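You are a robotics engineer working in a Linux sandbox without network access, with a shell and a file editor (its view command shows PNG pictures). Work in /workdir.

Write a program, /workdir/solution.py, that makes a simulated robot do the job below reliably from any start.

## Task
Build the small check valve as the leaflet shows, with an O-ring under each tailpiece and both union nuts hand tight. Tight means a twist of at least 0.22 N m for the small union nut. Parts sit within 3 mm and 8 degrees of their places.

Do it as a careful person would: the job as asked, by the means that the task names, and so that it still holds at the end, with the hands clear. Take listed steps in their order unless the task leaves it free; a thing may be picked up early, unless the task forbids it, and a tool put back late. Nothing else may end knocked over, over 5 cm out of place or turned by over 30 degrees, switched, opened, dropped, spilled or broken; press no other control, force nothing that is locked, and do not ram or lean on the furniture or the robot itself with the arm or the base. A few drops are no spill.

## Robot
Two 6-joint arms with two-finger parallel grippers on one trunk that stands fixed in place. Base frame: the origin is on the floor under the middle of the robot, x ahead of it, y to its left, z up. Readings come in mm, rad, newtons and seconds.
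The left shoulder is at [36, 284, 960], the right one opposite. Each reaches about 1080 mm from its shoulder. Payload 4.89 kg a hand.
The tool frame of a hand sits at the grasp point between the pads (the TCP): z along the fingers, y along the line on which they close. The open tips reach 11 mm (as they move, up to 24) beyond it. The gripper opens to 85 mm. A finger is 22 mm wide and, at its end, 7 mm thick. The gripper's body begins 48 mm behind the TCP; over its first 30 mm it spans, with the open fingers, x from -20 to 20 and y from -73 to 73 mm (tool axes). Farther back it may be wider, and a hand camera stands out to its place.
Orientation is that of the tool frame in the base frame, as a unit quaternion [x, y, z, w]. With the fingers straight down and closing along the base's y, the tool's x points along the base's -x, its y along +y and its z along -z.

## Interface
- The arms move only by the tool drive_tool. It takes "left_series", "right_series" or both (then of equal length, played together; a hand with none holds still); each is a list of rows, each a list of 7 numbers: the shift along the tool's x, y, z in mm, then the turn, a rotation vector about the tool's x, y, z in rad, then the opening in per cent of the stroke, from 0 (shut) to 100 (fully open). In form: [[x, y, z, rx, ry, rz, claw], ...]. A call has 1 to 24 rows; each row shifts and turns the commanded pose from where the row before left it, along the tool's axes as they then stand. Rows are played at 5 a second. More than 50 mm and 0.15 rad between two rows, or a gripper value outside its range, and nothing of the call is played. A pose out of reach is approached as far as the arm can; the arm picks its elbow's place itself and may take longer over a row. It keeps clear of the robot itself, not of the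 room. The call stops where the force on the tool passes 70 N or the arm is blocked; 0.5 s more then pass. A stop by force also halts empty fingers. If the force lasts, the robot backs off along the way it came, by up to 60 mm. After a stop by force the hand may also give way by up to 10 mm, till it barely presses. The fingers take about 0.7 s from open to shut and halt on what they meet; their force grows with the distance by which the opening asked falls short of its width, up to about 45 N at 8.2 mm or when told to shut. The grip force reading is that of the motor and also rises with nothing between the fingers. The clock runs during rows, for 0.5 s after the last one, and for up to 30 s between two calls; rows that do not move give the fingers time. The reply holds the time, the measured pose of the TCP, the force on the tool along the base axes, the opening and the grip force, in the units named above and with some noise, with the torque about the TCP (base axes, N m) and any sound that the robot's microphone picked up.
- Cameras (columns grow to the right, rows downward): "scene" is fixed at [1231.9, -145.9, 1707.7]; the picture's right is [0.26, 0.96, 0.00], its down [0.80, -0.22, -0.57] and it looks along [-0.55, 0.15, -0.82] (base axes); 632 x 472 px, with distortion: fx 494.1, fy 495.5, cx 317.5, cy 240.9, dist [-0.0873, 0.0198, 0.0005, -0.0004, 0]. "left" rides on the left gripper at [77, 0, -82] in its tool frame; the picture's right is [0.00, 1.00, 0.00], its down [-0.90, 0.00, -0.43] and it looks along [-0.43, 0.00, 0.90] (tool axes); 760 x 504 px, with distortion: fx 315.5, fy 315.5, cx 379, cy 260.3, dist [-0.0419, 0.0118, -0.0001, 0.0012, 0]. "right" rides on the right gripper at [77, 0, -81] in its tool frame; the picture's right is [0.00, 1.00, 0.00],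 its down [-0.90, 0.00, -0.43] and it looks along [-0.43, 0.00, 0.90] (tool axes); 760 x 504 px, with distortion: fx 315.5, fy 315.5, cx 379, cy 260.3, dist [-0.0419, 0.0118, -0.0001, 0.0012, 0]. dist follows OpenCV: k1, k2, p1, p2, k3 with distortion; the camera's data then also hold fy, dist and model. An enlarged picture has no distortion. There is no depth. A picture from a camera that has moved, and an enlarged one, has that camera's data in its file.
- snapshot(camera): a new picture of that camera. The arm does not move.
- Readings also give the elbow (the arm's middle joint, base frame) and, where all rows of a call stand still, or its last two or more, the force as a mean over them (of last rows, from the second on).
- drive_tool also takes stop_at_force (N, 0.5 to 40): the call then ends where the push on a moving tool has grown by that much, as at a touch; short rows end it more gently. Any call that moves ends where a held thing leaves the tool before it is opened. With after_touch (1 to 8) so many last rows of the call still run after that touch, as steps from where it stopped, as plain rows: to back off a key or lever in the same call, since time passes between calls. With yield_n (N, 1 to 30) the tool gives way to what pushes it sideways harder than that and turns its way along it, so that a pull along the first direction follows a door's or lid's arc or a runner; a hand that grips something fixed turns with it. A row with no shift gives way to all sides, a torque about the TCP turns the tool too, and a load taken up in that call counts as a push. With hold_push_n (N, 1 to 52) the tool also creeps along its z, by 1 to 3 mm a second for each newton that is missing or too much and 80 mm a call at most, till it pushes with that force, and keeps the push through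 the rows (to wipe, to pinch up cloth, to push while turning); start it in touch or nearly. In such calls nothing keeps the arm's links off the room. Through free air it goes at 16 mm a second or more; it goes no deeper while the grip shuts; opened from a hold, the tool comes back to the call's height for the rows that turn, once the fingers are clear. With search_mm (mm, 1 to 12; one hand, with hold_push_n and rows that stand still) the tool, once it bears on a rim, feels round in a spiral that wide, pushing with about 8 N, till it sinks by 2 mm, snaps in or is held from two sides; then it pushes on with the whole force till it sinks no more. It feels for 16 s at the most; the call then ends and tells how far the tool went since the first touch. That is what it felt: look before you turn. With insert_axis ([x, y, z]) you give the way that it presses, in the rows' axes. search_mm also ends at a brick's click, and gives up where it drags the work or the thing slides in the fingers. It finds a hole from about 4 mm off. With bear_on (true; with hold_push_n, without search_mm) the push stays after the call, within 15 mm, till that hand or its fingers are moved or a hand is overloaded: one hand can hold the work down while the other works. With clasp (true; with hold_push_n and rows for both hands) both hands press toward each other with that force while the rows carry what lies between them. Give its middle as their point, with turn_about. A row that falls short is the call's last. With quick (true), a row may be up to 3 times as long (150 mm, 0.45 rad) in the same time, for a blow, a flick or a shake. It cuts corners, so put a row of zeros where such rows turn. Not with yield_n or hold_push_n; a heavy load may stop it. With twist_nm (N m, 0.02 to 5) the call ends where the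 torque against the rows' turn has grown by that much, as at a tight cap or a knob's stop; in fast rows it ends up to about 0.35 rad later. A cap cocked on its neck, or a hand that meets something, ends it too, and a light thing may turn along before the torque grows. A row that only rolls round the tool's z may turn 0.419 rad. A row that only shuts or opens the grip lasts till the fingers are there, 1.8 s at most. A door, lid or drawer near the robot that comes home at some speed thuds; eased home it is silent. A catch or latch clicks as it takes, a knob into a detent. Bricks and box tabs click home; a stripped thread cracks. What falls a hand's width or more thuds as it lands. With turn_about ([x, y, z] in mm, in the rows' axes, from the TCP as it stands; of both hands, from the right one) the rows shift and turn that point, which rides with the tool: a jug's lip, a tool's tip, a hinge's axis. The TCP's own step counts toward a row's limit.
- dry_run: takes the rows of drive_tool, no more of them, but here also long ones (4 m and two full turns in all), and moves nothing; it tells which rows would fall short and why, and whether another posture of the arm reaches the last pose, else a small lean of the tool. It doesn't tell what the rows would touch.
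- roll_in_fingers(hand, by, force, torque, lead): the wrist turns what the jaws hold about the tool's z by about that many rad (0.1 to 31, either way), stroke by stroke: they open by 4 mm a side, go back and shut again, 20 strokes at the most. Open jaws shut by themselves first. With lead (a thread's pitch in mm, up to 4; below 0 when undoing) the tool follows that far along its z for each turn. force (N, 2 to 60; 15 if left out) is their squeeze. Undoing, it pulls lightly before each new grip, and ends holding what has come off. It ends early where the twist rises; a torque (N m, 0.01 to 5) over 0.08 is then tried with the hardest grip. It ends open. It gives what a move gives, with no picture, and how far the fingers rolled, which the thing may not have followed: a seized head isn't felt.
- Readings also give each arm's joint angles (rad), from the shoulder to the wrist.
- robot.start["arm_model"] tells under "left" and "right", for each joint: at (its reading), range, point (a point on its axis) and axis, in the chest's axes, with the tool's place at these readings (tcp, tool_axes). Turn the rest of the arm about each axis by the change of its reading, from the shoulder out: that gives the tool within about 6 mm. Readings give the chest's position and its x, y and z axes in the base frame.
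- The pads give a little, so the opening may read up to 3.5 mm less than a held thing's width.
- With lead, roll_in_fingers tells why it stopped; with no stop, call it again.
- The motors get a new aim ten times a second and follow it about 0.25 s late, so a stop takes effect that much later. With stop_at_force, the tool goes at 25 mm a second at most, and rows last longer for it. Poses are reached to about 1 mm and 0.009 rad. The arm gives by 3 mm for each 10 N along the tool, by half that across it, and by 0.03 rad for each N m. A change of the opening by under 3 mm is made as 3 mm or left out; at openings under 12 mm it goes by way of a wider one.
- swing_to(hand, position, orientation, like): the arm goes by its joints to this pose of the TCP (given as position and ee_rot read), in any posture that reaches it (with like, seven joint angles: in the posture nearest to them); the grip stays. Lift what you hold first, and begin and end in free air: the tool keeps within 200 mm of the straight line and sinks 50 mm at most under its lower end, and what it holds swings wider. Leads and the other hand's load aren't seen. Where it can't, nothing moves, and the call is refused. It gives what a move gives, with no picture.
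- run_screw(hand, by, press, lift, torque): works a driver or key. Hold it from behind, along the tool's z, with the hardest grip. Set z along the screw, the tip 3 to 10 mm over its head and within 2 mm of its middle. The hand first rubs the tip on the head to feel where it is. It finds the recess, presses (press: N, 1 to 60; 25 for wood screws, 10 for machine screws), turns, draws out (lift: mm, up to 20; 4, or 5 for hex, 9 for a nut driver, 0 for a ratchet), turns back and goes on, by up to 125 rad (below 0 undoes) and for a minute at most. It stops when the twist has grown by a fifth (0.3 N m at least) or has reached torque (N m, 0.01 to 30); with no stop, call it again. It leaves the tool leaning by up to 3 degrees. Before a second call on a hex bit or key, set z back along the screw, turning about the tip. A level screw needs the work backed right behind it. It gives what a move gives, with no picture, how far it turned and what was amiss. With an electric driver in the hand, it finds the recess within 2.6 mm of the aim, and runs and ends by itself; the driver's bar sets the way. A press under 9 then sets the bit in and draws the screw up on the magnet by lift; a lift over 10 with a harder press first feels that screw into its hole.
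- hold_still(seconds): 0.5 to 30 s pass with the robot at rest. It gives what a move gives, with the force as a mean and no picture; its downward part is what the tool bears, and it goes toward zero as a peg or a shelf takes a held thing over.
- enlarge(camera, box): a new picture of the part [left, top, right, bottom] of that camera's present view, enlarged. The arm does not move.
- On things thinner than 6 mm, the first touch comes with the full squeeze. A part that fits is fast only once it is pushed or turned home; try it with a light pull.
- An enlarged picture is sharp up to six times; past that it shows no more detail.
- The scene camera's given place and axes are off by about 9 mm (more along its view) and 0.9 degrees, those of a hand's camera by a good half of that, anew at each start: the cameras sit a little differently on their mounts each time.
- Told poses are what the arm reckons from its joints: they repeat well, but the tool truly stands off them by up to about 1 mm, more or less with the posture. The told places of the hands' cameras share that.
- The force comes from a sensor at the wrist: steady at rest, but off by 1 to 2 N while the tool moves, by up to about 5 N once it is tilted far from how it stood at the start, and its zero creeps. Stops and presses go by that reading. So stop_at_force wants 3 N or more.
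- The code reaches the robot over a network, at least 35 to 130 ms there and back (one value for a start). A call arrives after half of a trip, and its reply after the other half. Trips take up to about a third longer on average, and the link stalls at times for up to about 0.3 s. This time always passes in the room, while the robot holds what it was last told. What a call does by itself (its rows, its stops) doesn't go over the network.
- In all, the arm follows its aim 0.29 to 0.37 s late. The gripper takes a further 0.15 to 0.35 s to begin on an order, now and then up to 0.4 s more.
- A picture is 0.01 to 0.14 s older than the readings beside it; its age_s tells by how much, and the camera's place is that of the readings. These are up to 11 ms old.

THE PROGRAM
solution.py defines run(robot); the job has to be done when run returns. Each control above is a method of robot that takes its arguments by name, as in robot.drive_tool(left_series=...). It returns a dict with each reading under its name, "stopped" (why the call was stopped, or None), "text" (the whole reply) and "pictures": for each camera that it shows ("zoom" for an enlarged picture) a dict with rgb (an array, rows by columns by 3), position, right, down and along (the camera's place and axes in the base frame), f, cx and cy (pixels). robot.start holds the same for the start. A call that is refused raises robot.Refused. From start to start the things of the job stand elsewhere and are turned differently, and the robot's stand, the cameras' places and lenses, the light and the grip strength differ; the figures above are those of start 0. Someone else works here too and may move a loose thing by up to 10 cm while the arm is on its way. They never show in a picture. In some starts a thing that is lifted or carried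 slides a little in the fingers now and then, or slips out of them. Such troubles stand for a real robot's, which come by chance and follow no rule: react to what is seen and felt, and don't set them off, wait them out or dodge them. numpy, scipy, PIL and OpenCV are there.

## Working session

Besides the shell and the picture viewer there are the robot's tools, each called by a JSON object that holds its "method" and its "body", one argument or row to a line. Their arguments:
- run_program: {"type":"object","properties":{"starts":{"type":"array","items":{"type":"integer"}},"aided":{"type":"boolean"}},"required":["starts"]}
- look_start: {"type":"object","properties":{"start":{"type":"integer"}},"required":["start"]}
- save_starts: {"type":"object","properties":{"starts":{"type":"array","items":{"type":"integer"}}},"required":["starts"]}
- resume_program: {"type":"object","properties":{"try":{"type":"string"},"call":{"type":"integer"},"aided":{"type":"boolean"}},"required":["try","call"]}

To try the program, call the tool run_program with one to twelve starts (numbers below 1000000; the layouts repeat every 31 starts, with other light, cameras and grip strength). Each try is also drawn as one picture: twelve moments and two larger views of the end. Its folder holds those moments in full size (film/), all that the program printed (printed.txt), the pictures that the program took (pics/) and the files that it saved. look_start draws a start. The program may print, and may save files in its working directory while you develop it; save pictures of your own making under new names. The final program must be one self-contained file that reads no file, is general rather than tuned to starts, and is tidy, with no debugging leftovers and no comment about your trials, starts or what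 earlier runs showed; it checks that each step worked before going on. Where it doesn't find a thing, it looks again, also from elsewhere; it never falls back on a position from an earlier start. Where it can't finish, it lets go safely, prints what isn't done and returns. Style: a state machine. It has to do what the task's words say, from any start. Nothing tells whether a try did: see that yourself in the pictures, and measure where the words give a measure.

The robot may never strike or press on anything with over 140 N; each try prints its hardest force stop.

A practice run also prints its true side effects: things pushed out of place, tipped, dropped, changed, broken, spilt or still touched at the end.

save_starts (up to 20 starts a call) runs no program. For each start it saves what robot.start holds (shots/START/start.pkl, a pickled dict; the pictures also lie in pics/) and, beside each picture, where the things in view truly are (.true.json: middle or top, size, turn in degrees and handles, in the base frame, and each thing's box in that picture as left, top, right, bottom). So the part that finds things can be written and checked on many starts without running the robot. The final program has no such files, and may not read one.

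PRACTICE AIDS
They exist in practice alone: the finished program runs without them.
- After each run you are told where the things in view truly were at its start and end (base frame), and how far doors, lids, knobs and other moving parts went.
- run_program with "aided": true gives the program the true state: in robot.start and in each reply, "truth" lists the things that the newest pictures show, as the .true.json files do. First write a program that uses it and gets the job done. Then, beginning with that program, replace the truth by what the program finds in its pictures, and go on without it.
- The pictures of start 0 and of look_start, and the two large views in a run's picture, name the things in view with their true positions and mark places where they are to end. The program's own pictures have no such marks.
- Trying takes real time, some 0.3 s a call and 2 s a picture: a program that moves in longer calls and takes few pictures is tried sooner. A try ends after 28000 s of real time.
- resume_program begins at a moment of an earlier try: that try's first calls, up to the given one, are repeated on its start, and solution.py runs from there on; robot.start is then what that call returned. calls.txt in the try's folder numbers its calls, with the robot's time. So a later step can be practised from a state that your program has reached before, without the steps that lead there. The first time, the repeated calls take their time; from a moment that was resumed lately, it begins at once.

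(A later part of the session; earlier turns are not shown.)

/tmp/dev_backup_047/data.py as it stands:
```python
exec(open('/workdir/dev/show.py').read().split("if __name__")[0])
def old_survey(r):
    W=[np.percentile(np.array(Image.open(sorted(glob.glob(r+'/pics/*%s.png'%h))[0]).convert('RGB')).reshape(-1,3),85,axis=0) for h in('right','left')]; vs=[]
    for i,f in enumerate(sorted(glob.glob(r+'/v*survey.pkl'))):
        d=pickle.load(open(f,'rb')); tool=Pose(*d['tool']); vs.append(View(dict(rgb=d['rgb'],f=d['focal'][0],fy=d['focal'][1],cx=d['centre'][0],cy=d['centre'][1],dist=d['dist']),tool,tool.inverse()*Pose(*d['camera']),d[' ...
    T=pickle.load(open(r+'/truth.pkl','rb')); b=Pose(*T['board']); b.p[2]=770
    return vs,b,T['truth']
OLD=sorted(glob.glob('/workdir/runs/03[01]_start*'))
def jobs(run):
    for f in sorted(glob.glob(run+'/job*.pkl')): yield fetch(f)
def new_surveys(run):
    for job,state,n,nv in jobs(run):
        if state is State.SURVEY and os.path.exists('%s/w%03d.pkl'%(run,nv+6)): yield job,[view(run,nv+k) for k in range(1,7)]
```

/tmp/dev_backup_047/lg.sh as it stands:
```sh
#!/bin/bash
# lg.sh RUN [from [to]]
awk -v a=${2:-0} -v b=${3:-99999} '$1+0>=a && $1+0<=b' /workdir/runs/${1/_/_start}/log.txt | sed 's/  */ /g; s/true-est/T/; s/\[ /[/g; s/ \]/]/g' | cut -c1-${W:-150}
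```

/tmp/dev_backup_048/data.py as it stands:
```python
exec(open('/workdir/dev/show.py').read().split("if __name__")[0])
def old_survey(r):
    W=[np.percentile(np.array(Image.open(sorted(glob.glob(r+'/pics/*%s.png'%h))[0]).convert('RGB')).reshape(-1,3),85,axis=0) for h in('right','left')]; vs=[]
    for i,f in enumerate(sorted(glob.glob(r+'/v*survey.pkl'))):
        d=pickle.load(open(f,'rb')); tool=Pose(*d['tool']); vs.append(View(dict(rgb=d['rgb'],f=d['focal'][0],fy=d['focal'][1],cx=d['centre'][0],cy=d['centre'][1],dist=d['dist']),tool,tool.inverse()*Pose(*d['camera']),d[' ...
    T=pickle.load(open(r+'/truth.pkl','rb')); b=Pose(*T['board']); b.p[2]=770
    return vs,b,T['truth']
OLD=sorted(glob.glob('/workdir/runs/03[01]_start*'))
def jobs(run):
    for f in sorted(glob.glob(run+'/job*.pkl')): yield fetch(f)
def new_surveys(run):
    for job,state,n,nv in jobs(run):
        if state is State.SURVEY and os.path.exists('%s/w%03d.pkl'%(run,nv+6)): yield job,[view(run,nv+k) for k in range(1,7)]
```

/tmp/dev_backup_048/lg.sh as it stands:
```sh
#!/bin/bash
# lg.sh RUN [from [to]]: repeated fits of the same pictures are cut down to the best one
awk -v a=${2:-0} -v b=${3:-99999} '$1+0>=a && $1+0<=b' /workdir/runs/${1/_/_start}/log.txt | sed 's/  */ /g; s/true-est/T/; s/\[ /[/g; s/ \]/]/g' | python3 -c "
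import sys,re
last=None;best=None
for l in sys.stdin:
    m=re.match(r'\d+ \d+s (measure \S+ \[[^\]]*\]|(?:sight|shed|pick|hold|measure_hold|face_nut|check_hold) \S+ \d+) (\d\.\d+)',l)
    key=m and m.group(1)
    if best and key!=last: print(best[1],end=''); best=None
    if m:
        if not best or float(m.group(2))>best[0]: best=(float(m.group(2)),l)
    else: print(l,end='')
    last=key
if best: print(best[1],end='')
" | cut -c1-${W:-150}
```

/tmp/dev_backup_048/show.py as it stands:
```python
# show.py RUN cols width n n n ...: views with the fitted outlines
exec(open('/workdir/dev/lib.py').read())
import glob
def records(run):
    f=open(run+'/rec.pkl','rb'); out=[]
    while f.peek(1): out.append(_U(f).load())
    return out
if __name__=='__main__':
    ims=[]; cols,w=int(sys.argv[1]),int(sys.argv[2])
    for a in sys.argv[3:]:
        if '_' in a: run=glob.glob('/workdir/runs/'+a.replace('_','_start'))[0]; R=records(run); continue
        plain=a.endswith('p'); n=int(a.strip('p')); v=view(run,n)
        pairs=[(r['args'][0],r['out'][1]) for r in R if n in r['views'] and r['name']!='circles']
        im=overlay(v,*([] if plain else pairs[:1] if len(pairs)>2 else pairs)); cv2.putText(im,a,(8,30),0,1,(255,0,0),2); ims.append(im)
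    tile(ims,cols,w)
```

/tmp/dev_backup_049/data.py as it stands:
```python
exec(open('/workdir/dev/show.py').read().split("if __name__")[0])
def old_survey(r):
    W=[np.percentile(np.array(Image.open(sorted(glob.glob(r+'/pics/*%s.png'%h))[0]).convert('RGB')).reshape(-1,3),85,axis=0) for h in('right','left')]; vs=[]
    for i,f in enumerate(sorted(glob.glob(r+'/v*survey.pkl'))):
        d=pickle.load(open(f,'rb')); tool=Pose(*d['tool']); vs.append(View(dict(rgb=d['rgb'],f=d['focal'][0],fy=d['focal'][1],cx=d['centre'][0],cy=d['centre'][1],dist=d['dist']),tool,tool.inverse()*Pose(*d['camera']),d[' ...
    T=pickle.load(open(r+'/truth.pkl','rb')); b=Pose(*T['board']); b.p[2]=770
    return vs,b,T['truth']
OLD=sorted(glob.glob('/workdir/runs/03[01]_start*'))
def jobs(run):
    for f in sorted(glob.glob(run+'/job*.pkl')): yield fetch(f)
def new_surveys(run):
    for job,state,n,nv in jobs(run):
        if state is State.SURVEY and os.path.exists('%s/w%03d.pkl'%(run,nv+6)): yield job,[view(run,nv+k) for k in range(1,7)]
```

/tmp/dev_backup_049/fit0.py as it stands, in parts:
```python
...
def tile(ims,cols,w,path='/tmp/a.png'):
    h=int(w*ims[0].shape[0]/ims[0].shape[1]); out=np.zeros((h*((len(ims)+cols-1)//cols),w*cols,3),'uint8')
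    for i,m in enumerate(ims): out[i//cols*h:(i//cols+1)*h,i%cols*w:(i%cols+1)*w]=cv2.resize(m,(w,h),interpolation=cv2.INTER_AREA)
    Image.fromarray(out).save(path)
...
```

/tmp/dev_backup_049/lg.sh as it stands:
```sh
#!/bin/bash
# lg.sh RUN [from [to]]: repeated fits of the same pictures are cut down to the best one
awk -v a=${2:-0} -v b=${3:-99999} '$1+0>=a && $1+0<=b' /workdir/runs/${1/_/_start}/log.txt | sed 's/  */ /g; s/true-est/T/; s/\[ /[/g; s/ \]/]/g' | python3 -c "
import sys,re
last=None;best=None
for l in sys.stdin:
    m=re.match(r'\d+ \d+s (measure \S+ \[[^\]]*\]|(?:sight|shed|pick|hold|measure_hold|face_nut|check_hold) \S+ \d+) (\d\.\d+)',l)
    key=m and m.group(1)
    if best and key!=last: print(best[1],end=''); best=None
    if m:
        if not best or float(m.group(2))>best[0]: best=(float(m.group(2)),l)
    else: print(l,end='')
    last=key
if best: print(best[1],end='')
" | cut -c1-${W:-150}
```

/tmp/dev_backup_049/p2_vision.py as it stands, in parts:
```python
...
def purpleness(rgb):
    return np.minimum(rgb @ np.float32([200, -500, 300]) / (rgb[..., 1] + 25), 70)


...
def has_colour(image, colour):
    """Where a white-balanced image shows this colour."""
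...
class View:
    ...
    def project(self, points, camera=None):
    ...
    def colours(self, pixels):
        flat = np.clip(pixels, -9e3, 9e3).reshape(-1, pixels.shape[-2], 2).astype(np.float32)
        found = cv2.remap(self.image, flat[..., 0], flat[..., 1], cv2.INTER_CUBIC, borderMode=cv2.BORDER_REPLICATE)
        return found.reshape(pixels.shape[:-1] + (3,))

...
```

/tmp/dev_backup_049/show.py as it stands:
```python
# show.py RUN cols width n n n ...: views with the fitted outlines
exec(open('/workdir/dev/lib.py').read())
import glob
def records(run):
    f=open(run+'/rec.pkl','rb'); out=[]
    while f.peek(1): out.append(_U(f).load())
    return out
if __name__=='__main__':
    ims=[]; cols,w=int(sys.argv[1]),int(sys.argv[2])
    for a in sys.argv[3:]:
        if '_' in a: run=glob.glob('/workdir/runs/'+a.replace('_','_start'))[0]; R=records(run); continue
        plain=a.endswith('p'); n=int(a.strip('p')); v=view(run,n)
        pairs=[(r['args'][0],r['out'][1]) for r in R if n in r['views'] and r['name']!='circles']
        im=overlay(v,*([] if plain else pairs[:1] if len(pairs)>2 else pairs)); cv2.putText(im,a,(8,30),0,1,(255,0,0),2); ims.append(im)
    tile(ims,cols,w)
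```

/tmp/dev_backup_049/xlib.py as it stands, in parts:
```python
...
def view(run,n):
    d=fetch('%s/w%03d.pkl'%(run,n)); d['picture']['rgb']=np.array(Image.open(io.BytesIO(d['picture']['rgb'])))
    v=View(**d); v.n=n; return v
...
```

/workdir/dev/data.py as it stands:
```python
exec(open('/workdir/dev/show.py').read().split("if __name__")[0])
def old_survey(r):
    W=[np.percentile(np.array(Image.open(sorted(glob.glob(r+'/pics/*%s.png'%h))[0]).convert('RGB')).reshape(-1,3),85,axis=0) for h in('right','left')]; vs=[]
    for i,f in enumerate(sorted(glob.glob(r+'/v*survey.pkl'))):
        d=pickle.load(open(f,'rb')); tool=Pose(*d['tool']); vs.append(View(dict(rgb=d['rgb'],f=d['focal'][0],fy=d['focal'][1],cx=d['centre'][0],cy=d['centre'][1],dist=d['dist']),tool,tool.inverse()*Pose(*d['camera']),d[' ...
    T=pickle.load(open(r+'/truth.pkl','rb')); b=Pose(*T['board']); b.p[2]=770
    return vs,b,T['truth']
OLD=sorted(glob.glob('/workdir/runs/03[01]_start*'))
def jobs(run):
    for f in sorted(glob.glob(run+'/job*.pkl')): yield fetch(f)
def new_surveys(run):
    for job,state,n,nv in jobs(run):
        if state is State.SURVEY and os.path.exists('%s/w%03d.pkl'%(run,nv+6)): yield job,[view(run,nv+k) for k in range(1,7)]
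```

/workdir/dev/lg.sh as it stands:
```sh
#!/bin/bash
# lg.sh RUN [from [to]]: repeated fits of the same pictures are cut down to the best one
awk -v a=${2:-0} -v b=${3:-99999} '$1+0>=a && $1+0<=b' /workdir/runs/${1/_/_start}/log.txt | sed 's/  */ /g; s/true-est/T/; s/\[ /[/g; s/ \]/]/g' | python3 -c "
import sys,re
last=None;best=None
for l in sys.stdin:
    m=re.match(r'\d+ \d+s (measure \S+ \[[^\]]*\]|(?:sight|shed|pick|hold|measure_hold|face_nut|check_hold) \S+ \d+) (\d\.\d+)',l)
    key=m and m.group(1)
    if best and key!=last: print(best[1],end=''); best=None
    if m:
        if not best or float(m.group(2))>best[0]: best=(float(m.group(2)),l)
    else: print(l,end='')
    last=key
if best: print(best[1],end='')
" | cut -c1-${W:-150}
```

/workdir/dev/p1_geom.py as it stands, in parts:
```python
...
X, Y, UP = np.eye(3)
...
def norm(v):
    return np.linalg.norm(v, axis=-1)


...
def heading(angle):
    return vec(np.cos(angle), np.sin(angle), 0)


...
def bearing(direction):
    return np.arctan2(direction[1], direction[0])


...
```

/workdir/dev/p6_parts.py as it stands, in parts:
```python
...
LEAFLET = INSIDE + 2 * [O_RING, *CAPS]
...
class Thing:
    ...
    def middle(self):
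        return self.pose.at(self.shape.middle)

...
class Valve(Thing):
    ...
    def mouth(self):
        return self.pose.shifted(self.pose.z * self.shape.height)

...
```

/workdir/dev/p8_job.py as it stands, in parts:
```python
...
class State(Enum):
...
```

```bash
cd /workdir; cat dev/p2_vision.py; cat dev/e40.py
```

```text
# ---------------------------------------------------------------- shapes of the parts and the hand

class Shape:
    """A turned part. Each outline lists (radius, height[, fillet]) anticlockwise, from the part's foot.

    A tint is a measure of colour that is higher in the part than in whatever lies beside it.
    Of a clear part only the silhouette counts as an edge.
    """

    def __init__(self, colour, *outlines, tint=None, clear=False, sphere=False):
        self.colour, self.tint, self.clear, self.sphere, self._sketches = colour, tint, clear, sphere, {}
        self.outlines, polygons = outlines, [self._rounded(outline) for outline in outlines]
        sides = [np.roll(polygon, -1, 0) - polygon for polygon in polygons]
        normals = [unit(side[:, ::-1] * (1, -1)) for side in sides]
        self.corners, self.sides, self.after = (np.concatenate(each) for each in (polygons, sides, normals))
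        self.before = np.concatenate([np.roll(normal, 1, 0) for normal in normals])
        self.radius, self.base, self.height = self.corners[:, 0].max(), self.corners[:, 1].min(), np.ptp(self.corners[:, 1])
        self.middle = (self.base + self.height / 2) * UP
        self.flip = Pose(2 * self.middle, np.diag([1.0, -1.0, -1.0]))
        self.size = np.hypot(2 * self.radius, self.height)
        solid = np.zeros((int(self.height * 10) + 20, int(self.radius * 10) + 10), np.uint8)
        for polygon in polygons:
            cv2.fillPoly(solid, [np.round((polygon + (0, 1 - self.base)) * 160).astype(np.int32)], 1, shift=4)
        self.solid = cv2.erode(solid, np.ones((5, 5))) > 0
        levels = np.linspace(0.2, self.height - 0.2, int(self.height / 5) + 2)
        radii = [np.nonzero(solid[int(10 * z + 10)])[0].max(initial=0) / 10 for z in levels]
        self.hull = np.array([r * heading(turn) + (self.base + z) * UP for r, z in zip(radii, levels)
                              for turn in np.linspace(0, 2 * np.pi, int(self.radius * 1.3), endpoint=False)])

    @staticmethod
    def _rounded(outline):
        points = []
        for i, (r, z, *fillet) in enumerate(outline):
            corner = vec(r, z)
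            back, on = (unit(vec(*outline[j % len(outline)][:2]) - corner) for j in (i - 1, i + 1))
            arc = np.linspace(0, np.pi / 2, 7)
            points += ([corner + 0.999 * fillet[0] * (back * (1 - np.sin(t)) + on * (1 - np.cos(t))) for t in arc]
                       if fillet else [corner])
        return np.array(points)

    def edges(self, eye, count=48):
        """Points, directions and outward normals of the creases and outlines that the eye sees (part's frame)."""
        turn = (np.arange(count) + 0.5) * 2 * np.pi / count
        outward = eye[0] * np.cos(turn) + eye[1] * np.sin(turn) - self.corners[:, :1]
        upward = eye[2] - self.corners[:, 1:]
        a, b = (n[:, :1] * outward + n[:, 1:] * upward for n in (self.before, self.after))
        sharp = ((self.before * self.after).sum(1) < 0.75)[:, None]
        i, j = np.nonzero(((a * b < 0) | (sharp & (a > 0) & (b > 0))) & (self.corners[:, :1] > 0.1))
        places, turns, ways = [self.corners[i]], [turn[j]], [np.c_[-np.sin(turn[j]), np.cos(turn[j]), 0 * j]]
        outs = [self.before[i] + self.after[i]]
        for k in np.nonzero((norm(self.sides) > 3.2) & (abs(self.after[:, 0]) > 0.9))[0]:
            (r, z), side = self.corners[k], self.sides[k]
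            cosine = (r - self.after[k, 1] / self.after[k, 0] * (eye[2] - z)) / max(norm(eye[:2]), 1e-6)
            if abs(cosine) < 1:
                n = int(norm(side) / 2)
                for g in bearing(eye) + np.arccos(cosine) * vec(1, -1):
                    places.append(self.corners[k] + (np.arange(n)[:, None] + 0.5) / n * side)
                    turns.append(np.full(n, g))
                    outs.append(np.tile(self.after[k], (n, 1)))
                    ways.append(np.tile(unit(side[0] * heading(g) + side[1] * UP), (n, 1)))
        places, turns, ways, outs = (np.concatenate(each) for each in (places, turns, ways, outs))
        points, outs = (np.c_[v[:, 0] * np.cos(turns), v[:, 0] * np.sin(turns), v[:, 1]] for v in (places, outs))
        steps = np.arange(-self.size if self.clear else 0.6, self.size, 0.8)
        sight = points[:, None] + unit(eye - points)[:, None] * steps[:, None]
        row = np.clip(((sight[..., 2] - self.base) * 10 + 10.5).astype(int), 0, len(self.solid) - 1)
        column = np.minimum((np.hypot(sight[..., 0], sight[..., 1]) * 10 + 0.5).astype(int), self.solid.shape[1] - 1)
        seen = ~self.solid[row, column].any(1)
        return points[seen], ways[seen], outs[seen]

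    def sketch(self, eye):
        """The edges as a far eye in about that direction sees them; quick."""
        eye = eye - self.middle
        slant = round(angle_between(eye, UP) / 0.1)
        if slant not in self._sketches:
            far = self.middle + 380 * vec(np.sin(0.1 * slant), 0, np.cos(0.1 * slant))
            edges = np.array(self.edges(far, 36))
            self._sketches[slant] = edges[:, np.linspace(0, edges.shape[1] - 1, min(80, edges.shape[1])).astype(int)]
        return self._sketches[slant] @ rot(UP * bearing(eye)).T


def band(inner, outer, low, high, fillet=None):
    extra = (fillet,) if fillet else ()
    return [(r, z, *extra) for r, z in ((inner, low), (outer, low), (outer, high), (inner, high))]


def darkness(rgb):
    return rgb @ np.float32([-0.58, -0.58, -0.58])


def redness(rgb):
    return rgb @ np.float32([0.8, -0.6, -0.3])


def warmth(rgb):
    return rgb @ np.float32([0.7, 0, -0.7])


def purpleness(rgb):
    return np.minimum(rgb @ np.float32([200, -500, 300]) / (rgb[..., 1] + 25), 70)


CAMERA_AXES = axes_from(vec(-0.43, 0, 0.903), vec(0, 1, 0))
CAMERA_MOUNT = Pose(vec(76.6, 0, -82), CAMERA_AXES)
STROKE = 85.0


def fingertip(width):
    """How far the fingertips reach beyond the TCP at this opening."""
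    return np.sqrt(57.1 ** 2 - (width / 2 - 5.5) ** 2) - 33.0


def hand_boxes(width):
    """Lowest and highest corners of boxes round the pads, their backs and links, the palm and the camera."""
    y, z = width / 2, fingertip(width)
    one = np.array([[(-11, y, z - 38), (11, y + 7.5, z)],
                    [(-8, y + 7, z - 40), (8, y + 13.5, z - 6)],
                    [(-19, y, z - 70), (19, y + 35, z - 38)]])
    other = one.copy()
    other[:, :, 1] = -one[:, ::-1, 1]
    return np.r_[one, other, [[(-20, -73, -100), (20, 73, -48)], [(-38, -38, -150), (38, 38, -94)],
                              [(30, -20, -125), (99, 20, -80)], [(-55, -18, -120), (-30, 18, -83)]]]


# ---------------------------------------------------------------- pictures

WHITE_LEVEL = 170


def has_colour(image, colour):
    """Where a white-balanced image shows this colour."""
    r, g, b = np.moveaxis(image / WHITE_LEVEL, -1, 0)
    tests = {"purple": lambda: (b - g > 0.1 * g + 0.02) & (r > 0.93 * g),
             "orange": lambda: (r > 1.6 * g) & (g > 1.15 * b),
             "white": lambda: (g > 0.42) & (abs(r - b) < 0.28 * g),
             "grey": lambda: (g < 0.62) & (abs(r - b) < 0.13),
             "black": lambda: g < 0.5,
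             "white or purple": lambda: tests["white"]() | tests["purple"]()}
    return tests[colour]()


class View:
    """A hand camera's picture, with the pose and the opening of that hand."""

    def __init__(self, picture, tool, mount, width, white):
        self.rgb, self.tool, self.width = picture["rgb"], tool, width
        self.camera = tool * mount
        self.focal = vec(picture["f"], picture.get("fy", picture["f"]))
        self.centre = vec(picture["cx"], picture["cy"])
        self.dist = np.array(picture.get("dist", np.zeros(5)), float)
        self.image = cv2.GaussianBlur((self.rgb * (WHITE_LEVEL / white)).astype(np.float32), (0, 0), 0.9)
        self.extent = vec(*self.rgb.shape[1::-1])
        self._orientation = {}

    def project(self, points, camera=None):
        q = (camera or self.camera).local(points)
        x, y = q[..., 0] / q[..., 2], q[..., 1] / q[..., 2]
        k1, k2, p1, p2, k3 = self.dist
        r = x * x + y * y
        gain = 1 + r * (k1 + r * (k2 + r * k3))
        bent = [x * gain + 2 * p1 * x * y + p2 * (r + 2 * x * x), y * gain + p1 * (r + 2 * y * y) + 2 * p2 * x * y]
        return np.stack(bent, -1) * self.focal + self.centre

    def scale(self, point):
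        """Pixels per mm at that point."""
        return self.focal[0] / self.camera.local(point)[2]

    def shows(self, points):
        """Which points lie in the picture and not behind a finger."""
        pixels = self.project(points)
        inside = np.all((pixels > 2) & (pixels < self.extent - 3), -1) & (self.camera.local(points)[..., 2] > 20)
        eye, ends = self.tool.local(self.camera.p), self.tool.local(points)
        for box in hand_boxes(self.width)[:7] + vec(-0.4, 0.4)[:, None]:
            shares = np.sort((box - eye) / (ends - eye + 1e-9)[..., None, :], -2)
            enter, leave = shares[..., 0, :].max(-1), shares[..., 1, :].min(-1)
            inside &= (enter > leave) | (enter > 1)
        return inside

    def colours(self, pixels):
        flat = np.clip(pixels, -9e3, 9e3).reshape(-1, pixels.shape[-2], 2).astype(np.float32)
        found = cv2.remap(self.image, flat[..., 0], flat[..., 1], cv2.INTER_CUBIC, borderMode=cv2.BORDER_REPLICATE)
        return found.reshape(pixels.shape[:-1] + (3,))

    def outline(self, shape, pose, count=48):
        """The part's edges in this picture: points in the part's frame, their pixels and their normals."""
        edges = shape.edges(pose.local(self.camera.p), count)
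        shown = self.shows(pose.at(edges[0]))
        points, ways, outs = (each[shown] for each in edges)
        pixels = self.project(pose.at(points))
        along, outward = (self.project(pose.at(points + 0.05 * each)) - pixels for each in (ways, outs))
        normals = unit(along)[:, ::-1] * (-1, 1)
        return points, pixels, normals * np.where((normals * outward).sum(1) < 0, -1, 1)[:, None]

    def nearest_edges(self, pixels, normals, reach, tint):
        """Offset and strength of the best edge along each normal."""
        steps = np.arange(-np.ceil(reach) - 1, np.ceil(reach) + 1.01, 0.5)
        line = pixels[:, None] + steps[:, None] * normals[:, None]
        along = (normals[:, ::-1] * (-1, 1))[:, None]
        profile = sum(self.colours(line + k * along) for k in (-3, -1.5, 0, 1.5, 3)) / 5
        change = 2 * np.gradient(tint(profile) if tint else profile, axis=1)
        slope = np.maximum(-change, 0) if tint else norm(change)
        peak = (slope[:, 1:-1] >= slope[:, :-2]) & (slope[:, 1:-1] >= slope[:, 2:])
        merit = peak * np.sqrt(slope[:, 1:-1]) * np.exp(-(steps[1:-1] / reach) ** 2)
        best = 1 + merit.argmax(1)
        a, b, c = (slope[np.arange(len(pixels)), best + k] for k in (-1, 0, 1))
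        return steps[best] + 0.25 * np.clip((a - c) / np.minimum(a - 2 * b + c, -1e-6), -1, 1), b * peak.any(1)

    def orientation(self, shrink, tint):
        """Edge directions in the shrunk picture, as long as the edge is clear; doubled angles without a tint."""
        if (shrink, tint) not in self._orientation:
            small = cv2.resize(self.image, None, fx=1 / shrink, fy=1 / shrink, interpolation=cv2.INTER_AREA)
            gx, gy = (cv2.Sobel(tint(small) if tint else small, -1, *order) / 8 for order in ((1, 0), (0, 1)))
            if tint:
                ways = -np.dstack([gx, gy])
            else:
                ways = np.dstack([(gx * gx - gy * gy).sum(2), 2 * (gx * gy).sum(2)])
            ways /= norm(ways)[..., None] + (6 if tint else 12)
            self._orientation[shrink, tint] = cv2.GaussianBlur(ways, (0, 0), 0.7)
        return self._orientation[shrink, tint]

    def creases(self):
        """Doubled edge angles, weighted by how far each edge stands out from its surroundings."""
        gx, gy = (cv2.Sobel(self.image, -1, *order) / 8 for order in ((1, 0), (0, 1)))
        doubled = np.dstack([(gx * gx - gy * gy).sum(2), 2 * (gx * gy).sum(2)])
        strength = np.sqrt(norm(doubled))
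        return (unit(doubled) * (strength / (cv2.GaussianBlur(strength, (0, 0), 3) + 1))[..., None]).astype(np.float32)


def slide(shape, view, pose, radius, grain=0.5):
    """Moves the pose across the line of sight to where the picture's edges agree best. Gives (merit, pose)."""
    middle = pose.at(shape.middle)
    points, pixels, normals = view.outline(shape, pose, 36)
    if len(points) < 20:
        return 0.0, pose
    shrink = max(1, round(view.scale(middle) * grain))
    reach = int(radius * view.scale(middle) / shrink) + 1
    field_ = view.orientation(shrink, shape.tint)
    cells = np.round((pixels + 0.5) / shrink - 0.5).astype(int)
    low, high = cells.min(0), cells.max(0)
    stencil = np.zeros((*(high - low + 1)[::-1], 2), np.float32)
    doubled = np.c_[normals[:, 0] ** 2 - normals[:, 1] ** 2, 2 * normals[:, 0] * normals[:, 1]]
    np.add.at(stencil, tuple((cells - low).T[::-1]), (normals if shape.tint else doubled) / len(points))
    window = cv2.warpAffine(field_, np.float32([[1, 0, reach - low[0]], [0, 1, reach - low[1]]]),
                            tuple(int(n) for n in high - low + 1 + 2 * reach), flags=cv2.INTER_NEAREST)
    _, merit, _, spot = cv2.minMaxLoc(cv2.matchTemplate(window, stencil, cv2.TM_CCORR))
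    return merit, pose.shifted(view.camera.R[:, :2] @ (vec(*spot) - reach) * shrink / view.scale(middle))


def nudged(pose, shape, x):
    """The pose shifted by x[:3] and tipped about the part's middle, so far that 20 mm away it moves by x[3:]."""
    tip = np.eye(3) if shape.sphere else rot(pose.R[:, :2] @ x[3:] / 20)
    return pose.turned(tip, pose.at(shape.middle)).shifted(x[:3])


def fit(shape, views, pose, reaches=(2, 1.2, 0.7, 0.4, 0.3), firmness=(0.03, 0.03)):
    """Draws the part's edges onto those of the pictures. Gives (share of edges found, pose)."""
    share = 0.0
    for reach in reaches:
        slopes, misses, weights = [], [], []
        for view in views:
            points, pixels, normals = view.outline(shape, pose)
            if len(points) < 10:
                continue
            scale = view.scale(pose.at(shape.middle))
            offsets, strengths = view.nearest_edges(pixels, normals, max(2, reach * scale), shape.tint)
            moved = [view.project(nudged(pose, shape, 0.01 * x).at(points)) for x in np.eye(5)]
            slopes.append(((np.array(moved) - pixels) * normals).sum(2).T * 100 / scale)
            misses.append(offsets / scale)
            weights.append(np.clip((strengths - 1) / 4, 0, 1))
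        if not slopes:
            return 0.0, pose
        slopes, misses, weights = (np.concatenate(each) for each in (slopes, misses, weights))
        x, spread = np.zeros(5), reach
        for _ in range(8):
            trust = weights / (1 + ((misses - slopes @ x) / spread) ** 2)
            stiffness = slopes.T @ (trust[:, None] * slopes) + np.diag(np.repeat(firmness, (3, 2)))
            x, spread = np.linalg.solve(stiffness, slopes.T @ (trust * misses)), max(0.25 * reach, 0.6 * spread)
        pose = nudged(pose, shape, x)
        share = np.mean(np.minimum(2 * weights, 1) * (abs(misses - slopes @ x) < 0.25))
    return share, pose


def locate(shape, view, pose, radius, depths=(0,), **options):
    """Looks for the part within radius of the pose, also that much nearer or farther, and fits it."""
    sight = unit(pose.at(shape.middle) - view.camera.p)
    starts = sorted((slide(shape, view, pose.shifted(depth * sight), radius) for depth in depths), key=first)
    return max((fit(shape, [view], start, **options) for _, start in starts[-2:]), key=first)


def triangulate(eyes, points, slack=0.02):
    """The point nearest to all sight lines; along each line its own guess counts a little."""
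    holds = [np.eye(3) - (1 - slack) * np.outer(*[unit(point - eye)] * 2) for eye, point in zip(eyes, points)]
    return np.linalg.solve(sum(holds), sum(hold @ point for hold, point in zip(holds, points)))


def measure(shape, views, guess, radius):
    """The part's pose from pictures of different sides, within radius of a guess: (share of edges found, pose)."""
    found = [locate(shape, view, guess, radius, reaches=(3, 2))[1] for view in views]
    middle = triangulate([view.camera.p for view in views], [pose.at(shape.middle) for pose in found])
    return fit(shape, views, guess.shifted(middle - guess.at(shape.middle)), reaches=(4, 3, 2, 1.2, 0.7, 0.4, 0.3))


def find_circles(views, circles, frame, span):
    """Shifts the frame in its plane, by up to span, onto these (radius, height) circles. Gives (merit, frame).

    Clear plastic is full of mirrored edges; only its true creases are whole circles in every picture.
    """
    turn = np.arange(72) * np.pi / 36
    ring = np.c_[np.cos(turn), np.sin(turn), 0 * turn]
    points = np.concatenate([r * ring + z * UP for r, z in circles])
    ways = np.tile(np.cross(UP, ring), (len(circles), 1))
    fields, step = [view.creases() for view in views], 0.2
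    for _ in range(3):
        offsets = np.array(list(itertools.product(np.arange(-span, span + step / 2, step), repeat=2)))
        merit = np.zeros(len(offsets))
        for view, creases in zip(views, fields):
            shown = view.shows(frame.at(points))
            if shown.sum() < 20:
                continue
            pixels = view.project(frame.at(points[shown]))
            slopes = np.array([view.project(frame.at(points[shown] + each)) - pixels for each in (X, Y)], np.float32)
            along = unit(view.project(frame.at((points + 0.05 * ways)[shown])) - pixels)
            doubled = np.c_[along[:, 1] ** 2 - along[:, 0] ** 2, -2 * along[:, 0] * along[:, 1]].astype(np.float32)
            for part in np.array_split(np.arange(len(offsets)), len(offsets) // 5000 + 1):
                spots = (pixels + np.tensordot(offsets[part], slopes, 1)).astype(np.float32)
                found = cv2.remap(creases, spots[..., 0], spots[..., 1], cv2.INTER_LINEAR)
                merit[part] += np.tensordot(found, doubled, 2) / len(pixels) / len(views)
        frame = frame.shifted(frame.R[:, :2] @ offsets[merit.argmax()])
        span, step = 2 * step, step / 2
    return merit.max(), frame
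exec(open('/workdir/dev/data.py').read())
class A:
    def __init__(s,v): s.v=v
    def look(s,*a): return s.v
out=[]
for run in sorted(glob.glob('/workdir/runs/050_start*')):
    R=records(run)
    for job,state,n,nv in jobs(run):
        if state is State.INSERT:
            try: v=view(run,nv+3)
            except Exception: continue
            valve=job.valve
            if norm((v.tool.p-valve.middle)[:2])>30: continue
            res=[]
            for off in (0*UP,60*X):
                m=valve.middle+off
                turns = bearing(v.camera.p - m) + np.linspace(-1, 1, 21)
                P = m + [24 * heading(turn) + height * UP for turn in turns for height in range(-28, 29, 8)]
                sh=v.shows(P); res+=[sh.mean(),has_colour(v.colours(v.project(P)),'purple')[sh].mean() if sh.any() else np.nan]
            out.append((job.todo[0].name,*res))
for k in set(o[0] for o in out):
    O=np.array([o[1:] for o in out if o[0]==k]); print(k,len(O),'shown',np.percentile(O[:,0],[0,50]),'purple',np.nanpercentile(O[:,1],[0,10,50,100]))
run='/workdir/runs/050_start203'
for r in records(run):
    if r['name']=='measure' and r['views'][0] in(153,161) :
        vs=[view(run,n) for n in r['views']]; sh,g,_=r['args']
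        F=[measure(sh,vs,on_axis(g.at(52*UP)-52*(g.R@a),g.R@a),14) for a in leaning(6*DEG,6)]
        print([('%.2f'%s,round(angle_between(p.z,UP)/DEG,1)) for s,p in F])
run='/workdir/runs/050_start199'
for n in 132,:
    p,ok=find_at_seat(TAILPIECE,[view(run,n),view(run,n+1)],on_axis(vec(656.5,49.5,903),UP)); print(p and p.p,ok)
```

```bash
cd /workdir; cat > dev/e41.py <<'EOF'
exec(open('/workdir/dev/data.py').read())
ims={}; out=[]
for run in sorted(glob.glob('/workdir/runs/051_start*')):
    J=list(jobs(run))
    for i,(job,state,n,nv) in enumerate(J[:-1]):
        if state is State.INSERT:
            nv2=J[i+1][3]; valve=job.valve
            for k in range(nv+1,nv2+1):
                v=view(run,k)
                if norm((v.tool.p-valve.middle)[:2])>30: continue
                px=v.project(valve.middle[None])[0]
                if norm(px-v.extent/2)>25: continue
                turns = bearing(v.camera.p - valve.middle) + np.linspace(-1, 1, 21)
                P = valve.middle + [24 * heading(turn) + height * UP for turn in turns for height in range(-28, 29, 8)]
                C=v.colours(v.project(P)); f=has_colour(C,'purple').mean()
                out.append((run[-3:],job.todo[0].name,k,f,np.median(purpleness(C)),np.percentile(purpleness(C),75),np.median(C[:,1])))
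                im=(255*(v.rgb/255.)**.75).astype('uint8')
                for u in v.project(P): cv2.circle(im,tuple(int(x) for x in u),1,(0,255,0),-1)
                cv2.putText(im,'%s %d %.2f'%(run[-3:],k,f),(8,30),0,1,(255,0,0),2); ims[len(out)-1]=im
                break
for k in LEAFLET[:7]:
    O=np.array([o[3:] for o in out if o[1]==k.name]); print(k.name,len(O),np.sort(O[:,0]).round(2))
bad=sorted(range(len(out)),key=lambda i:out[i][3])
tile([ims[i] for i in bad[:24:3]]+[ims[i] for i in bad[-30::8]],4,380)
EOF
python3 dev/e41.py
```

```text
cage 10 [0.11 0.17 0.18 0.23 0.24 0.24 0.27 0.28 0.28 0.33]
ball 10 [0.14 0.16 0.18 0.18 0.18 0.18 0.18 0.2  0.24 0.33]
seat seal 18 [0.05 0.07 0.07 0.07 0.07 0.09 0.1  0.1  0.1  0.1  0.1  0.11 0.11 0.11 0.12 0.12 0.14 0.14]
carrier 8 [0.11 0.12 0.12 0.12 0.14 0.14 0.18 0.22]
O-ring 13 [0.1  0.12 0.13 0.15 0.16 0.17 0.17 0.17 0.22 0.23 0.25 0.26 0.28]
tailpiece 15 [0.08 0.08 0.09 0.1  0.11 0.12 0.13 0.17 0.21 0.21 0.21 0.23 0.24 0.26 0.29]
union nut 14 [0.02 0.05 0.05 0.1  0.12 0.12 0.13 0.13 0.14 0.17 0.2  0.22 0.23 0.26]
```

View /tmp/a.png

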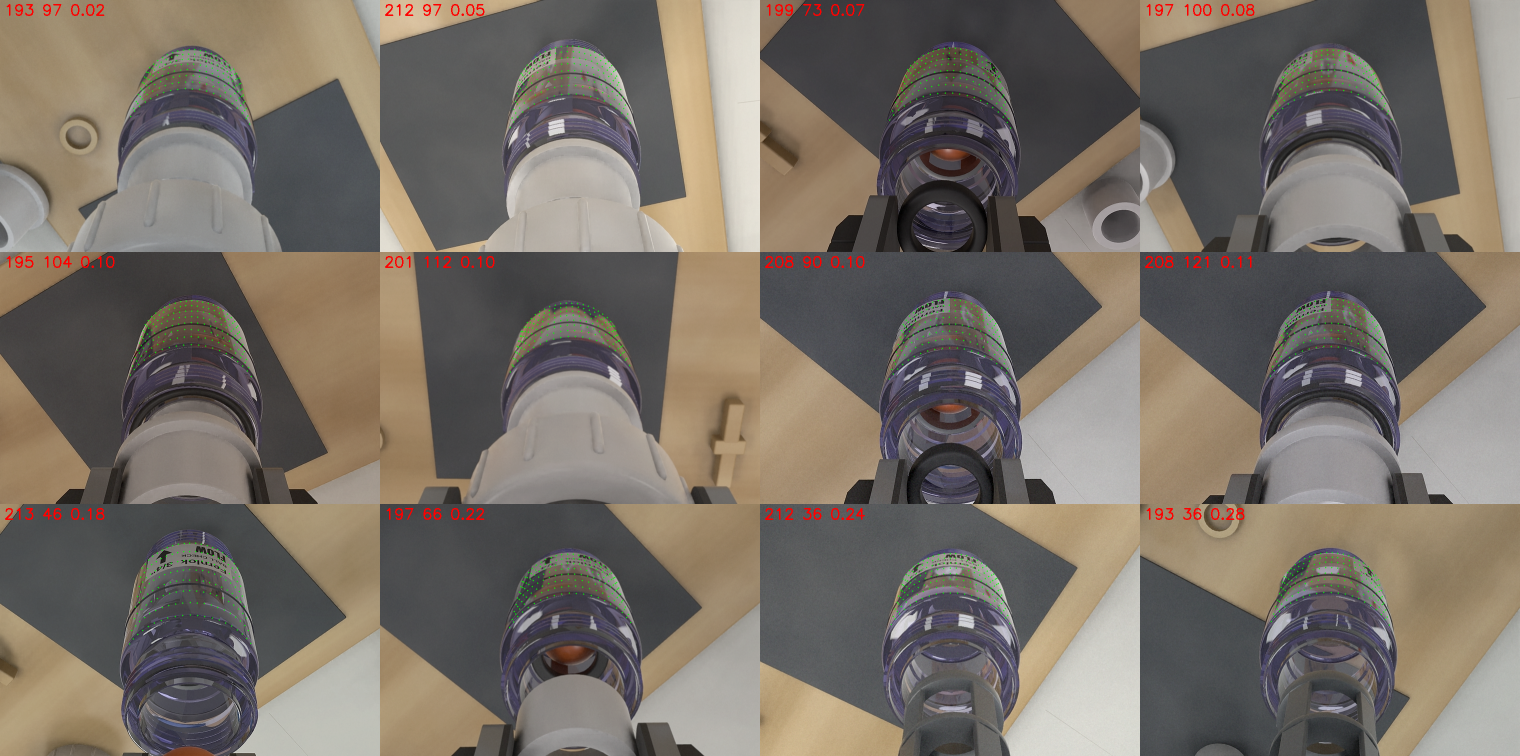

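```bash
cd /workdir; cat > dev/e41.py <<'EOF'
exec(open('/workdir/dev/data.py').read())
out=[]; ims=[]
for run in sorted(glob.glob('/workdir/runs/051_start*')):
    J=list(jobs(run))
    for i,(job,state,n,nv) in enumerate(J[:-1]):
        if state is State.INSERT:
            nv2=J[i+1][3]; valve=job.valve
            for k in range(nv+1,nv2+1):
                v=view(run,k)
                if norm((v.tool.p-valve.middle)[:2])>30: continue
                px=v.project(valve.middle[None])[0]
                if norm(px-v.extent/2)>25: continue
                res=[]
                side=np.cross(UP,heading(bearing(v.camera.p - valve.mouth.p)))
                for off in (0*UP,15*side,30*side,45*side,25*np.cross(side,UP),-25*np.cross(side,UP)):
                    m=valve.mouth.p+off
                    turns = bearing(v.camera.p - m) + np.linspace(-1, 1, 21)
                    P = m + [20.5 * heading(turn) - d * UP for turn in turns for d in range(3, 16, 3)]
                    C=v.colours(v.project(P)); res.append(has_colour(C,'purple').mean())
                out.append((job.todo[0].name,*res))
                break
for k in LEAFLET[:7]:
    O=np.array([o[1:] for o in out if o[0]==k.name]); print(k.name,len(O),'min',O.min(0),'max',O.max(0))
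EOF
python3 dev/e41.py; W=170 dev/lg.sh 051_212 355 410 | head -60
```

```text
cage 10 min [0.65 0.36 0.19 0.   0.   0.07] max [0.91 0.55 0.27 0.   0.17 0.2 ]
ball 10 min [0.64 0.32 0.23 0.   0.   0.15] max [0.86 0.53 0.3  0.   0.21 0.54]
seat seal 18 min [0.59 0.25 0.2  0.   0.   0.01] max [0.87 0.43 0.31 0.   0.23 0.19]
carrier 8 min [0.61 0.29 0.21 0.   0.   0.  ] max [0.79 0.41 0.27 0.   0.17 0.11]
O-ring 13 min [0.59 0.39 0.25 0.   0.   0.05] max [0.94 0.57 0.38 0.   0.21 0.44]
tailpiece 15 min [0.6  0.19 0.12 0.   0.   0.  ] max [0.9  0.5  0.26 0.   0.22 0.  ]
union nut 14 min [0.69 0.17 0.1  0.   0.   0.  ] max [0.98 0.32 0.19 0.   0.16 0.  ]
355 582s feel pick False short [-0.2 0.3 0.6] at [919.4 36.1 795.1] w 64.4
358 586s sight NUT 95 0.89 d(tool) [-1. -0.2 -0.2] [-8.1 -0.3] w 52.1 T [-1.1 0.3 0.4] t0
358 586s == INSERT union nut
361 592s sight NUT 96 0.89 d(tool) [-0. -0. 0.] [-8.1 -0.3] w 52.1 T [-1.9 -0.4 0.2] t0
362 592s PRINT insert: no body is at [731. 18. 824.]
362 592s SETBACK
362 592s == RECOVER union nut
365 598s sight NUT 98 0.88 d(tool) [-0. -0. -0.] [-8.1 -0.3] w 52.1 T [-1.2 0.8 0.5] t0
367 602s feel put_down True short [-0.2 0.5 8.] at [589.5 12.3 795.3] w 52.1
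372 612s == SURVEY union nut
395 653s survey n nut [591 12 782] t0 | n nut [1024 -63 782] t0 | piece [575 -90 784] t0 | -ring [516 -49 780] t0 | body [730 19 822] t0
395 653s == STAND union nut
395 653s == CHECK union nut
401 669s measure NUT [105, 106] 0.48 [734.8 16.5 866.1] d [4.7 -1.4 -7.8] [-19.3 4.8] T [-140.8 -5.5 -95.4] t0
401 669s == FETCH union nut
409 687s measure NUT [107, 108] 0.48 [729.7 18.5 877.1] d [-0.8 1.6 11.7] [1.2 3.2] T [-140. -7.1 -107.1] t0
409 687s PRINT fetch: no union nut is at [731. 18. 877.]
409 687s SETBACK
409 687s == RECOVER union nut
```

```bash
cd /workdir; W=190 dev/lg.sh 051_201 545 576; W=190 dev/lg.sh 051_194 770 862
```

```text
548 934s sight FIG 137 0.41 d(tool) [0.2 0.3 0.1] [-0.2 -0.7] w 51.4 T [0.5 -1.2 0.1] t0
559 949s sight FIG 138 0.41 d(tool) [-0.1 -1. -0.7] [-0. 0.4] w 64.4 T [-1.2 -0.5 -0.4] t0
563 965s !! stopped in row 21 (left hand): the torque grew by the amount asked; th 
563 965s twist [0.03 -0.08 -0.19] [0.06 0.03 0.04] q6 -2.25 [-0.4 -0.1 0.3] 52.1 [('body', 92.0), (' nut', -17.0)]
564 966s twist [-0.04 0. 0.15] [0.08 -0.06 -0.34] q6 -2.27 [0. 0. -0.5] 52.1 [('body', 91.0), (' nut', -18.0)]
565 968s twist [-0.07 -0.05 0.18] [0.07 -0.02 -0.38] q6 -2.31 [-0.2 0.2 -0.5] 52.1 [('body', 91.0), (' nut', -20.0)]
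566 969s twist [-0.12 -0.05 0.16] [0.11 -0.08 -0.23] q6 -2.35 [-0.4 0.2 -0.8] 52.1 [('body', 91.0), (' nut', -23.0)]
567 970s twist [-0.16 0.1 0.18] [0.19 -0.18 -0.38] q6 -2.40 [-0.1 0.9 0.1] 52.1 [('body', 91.0), (' nut', -25.0)]
568 972s twist [0.1 -0.12 0.27] [-0.09 0.08 -0.39] q6 -2.44 [-0.2 -0.3 -1.1] 52.1 [('body', 91.0), (' nut', -27.0)]
569 973s twist [-0.04 0.08 0.3] [-0.05 -0.04 -0.53] q6 -2.47 [0. 0.5 0.2] 52.1 [('body', 91.0), (' nut', -29.0)]
570 974s twist [-0.15 0.09 0.27] [0.21 -0.12 -0.4] q6 -2.51 [-0.5 0.8 -1.] 52.1 [('body', 91.0), (' nut', -32.0)]
571 976s twist [-0.19 0.09 0.25] [0.18 -0.14 -0.36] q6 -2.55 [-0.5 0.9 -1.4] 52.1 [('body', 91.0), (' nut', -34.0)]
572 977s twist [0.03 0.06 0.] [-0.02 -0.08 -0.21] q6 -2.60 [-0.6 1.1 -0.5] 52.1 [('body', 91.0), (' nut', -37.0)]
573 978s twist [-0.22 -0.05 0.22] [0.11 0. -0.35] q6 -2.63 [-0.5 0.8 -0.6] 52.1 [('body', 91.0), (' nut', -38.0)]
574 980s twist [-0.12 -0.04 0.79] [0.03 -0.04 -0.88] q6 -2.66 [-0.1 0. -0.6] 52.1 [('body', 90.0), (' nut', -39.0)]
574 980s PRINT nut tight at 0.82 N m
574 980s == TURN_OVER O-ring
777 1336s sight NUT 179 0.61 d(tool) [0.4 -0.2 -0.4] [-0.2 0.4] w 64.3 T [-0.5 0.5 -0.4] t0
786 1353s sight NUT 180 0.53 d(tool) [0. -0.2 0.2] [-0.9 0.2] w 63.6 T [0.3 0.4 0.4] t0
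788 1355s == TIGHTEN union nut
790 1359s !! stopped in row 5 (left hand): the held thing left the tool; the comman 
790 1359s PRINT tighten: the left arm was stopped: stopped in row 5 (left hand): the held thing left the tool; the commanded pose is now the measured one
790 1359s SETBACK
790 1359s == RECOVER union nut
794 1370s == SURVEY union nut
817 1409s survey body [683 -109 849] t0 | n nut [484 117 785] t90
817 1409s == STAND union nut
817 1409s == CHECK union nut
823 1429s measure NUT [187, 188] 0.65 [684.2 -109.1 891.3] d [0.7 -0.5 2.3] [-0.5 -0.2] T [-0. 0.2 0.7] t0
823 1429s == SCREW union nut
830 1447s sight NUT 189 0.58 d(tool) [0.3 0. -0.2] [-0.2 0.4] w 64.0 T [-0.3 0.4 0.5] t0
831 1448s == TIGHTEN union nut
839 1470s sight FIG 190 0.59 d(tool) [0.2 -0.1 -0.2] [-0.2 0.3] w 51.6 T [0.1 0.1 -0.3] t180
846 1481s sight FIG 191 0.56 d(tool) [0.6 -0.3 -0.1] [-0.2 0.1] w 64.3 T [0.1 0.3 -0.4] t180
850 1498s !! stopped in row 21 (left hand): the torque grew by the amount asked; th 
850 1498s twist [-0.09 0.04 -0.21] [-0.51 0.58 1.01] q6 -2.27 [0.2 1.1 1.] 52.0 [('body', 159.0), (' nut', 100.0), (' nut', 43.0)]
851 1499s twist [-0.06 0.08 0.2] [-0.64 0.65 0.6] q6 -2.27 [0.9 0. -0.5] 52.0 [('body', 158.0), (' nut', 99.0), (' nut', 43.0)]
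852 1500s twist [-0.08 0.09 0.13] [-0.54 0.55 0.63] q6 -2.31 [0.1 -0.2 -0.2] 52.0 [('body', 158.0), (' nut', 99.0), (' nut', 40.0)]
853 1502s twist [-0.1 0.23 0.19] [-0.47 0.53 0.51] q6 -2.35 [0.6 0.5 -0.3] 52.0 [('body', 158.0), (' nut', 99.0), (' nut', 38.0)]
854 1503s twist [0. 0.11 0.3] [-0.61 0.58 0.45] q6 -2.39 [0.9 0.3 0.7] 52.0 [('body', 158.0), (' nut', 99.0), (' nut', 36.0)]
855 1504s twist [-0.09 0.21 0.24] [-0.44 0.55 0.49] q6 -2.43 [0.6 0.2 -0.3] 52.0 [('body', 158.0), (' nut', 99.0), (' nut', 34.0)]
856 1506s twist [0. -0.02 0.33] [-0.53 0.6 0.44] q6 -2.47 [-0.4 -0.5 0.1] 52.0 [('body', 158.0), (' nut', 98.0), (' nut', 31.0)]
857 1507s twist [-0.11 -0.08 0.29] [-0.49 0.59 0.46] q6 -2.51 [-0.7 0.3 0.1] 52.0 [('body', 158.0), (' nut', 98.0), (' nut', 29.0)]
858 1509s twist [-0.08 -0.03 0.33] [-0.6 0.69 0.39] q6 -2.55 [-0.1 0.2 0.] 52.0 [('body', 158.0), (' nut', 98.0), (' nut', 27.0)]
859 1510s twist [-0.14 0.08 0.32] [-0.49 0.56 0.41] q6 -2.59 [0.5 0.2 0.1] 52.0 [('body', 158.0), (' nut', 98.0), (' nut', 25.0)]
860 1511s twist [-0.19 0.12 0.71] [-0.49 0.52 0.05] q6 -2.62 [0.9 0.7 0.1] 52.0 [('body', 157.0), (' nut', 98.0), (' nut', 24.0)]
860 1511s PRINT nut tight at 0.70 N m
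860 1511s == TURN_OVER 
```

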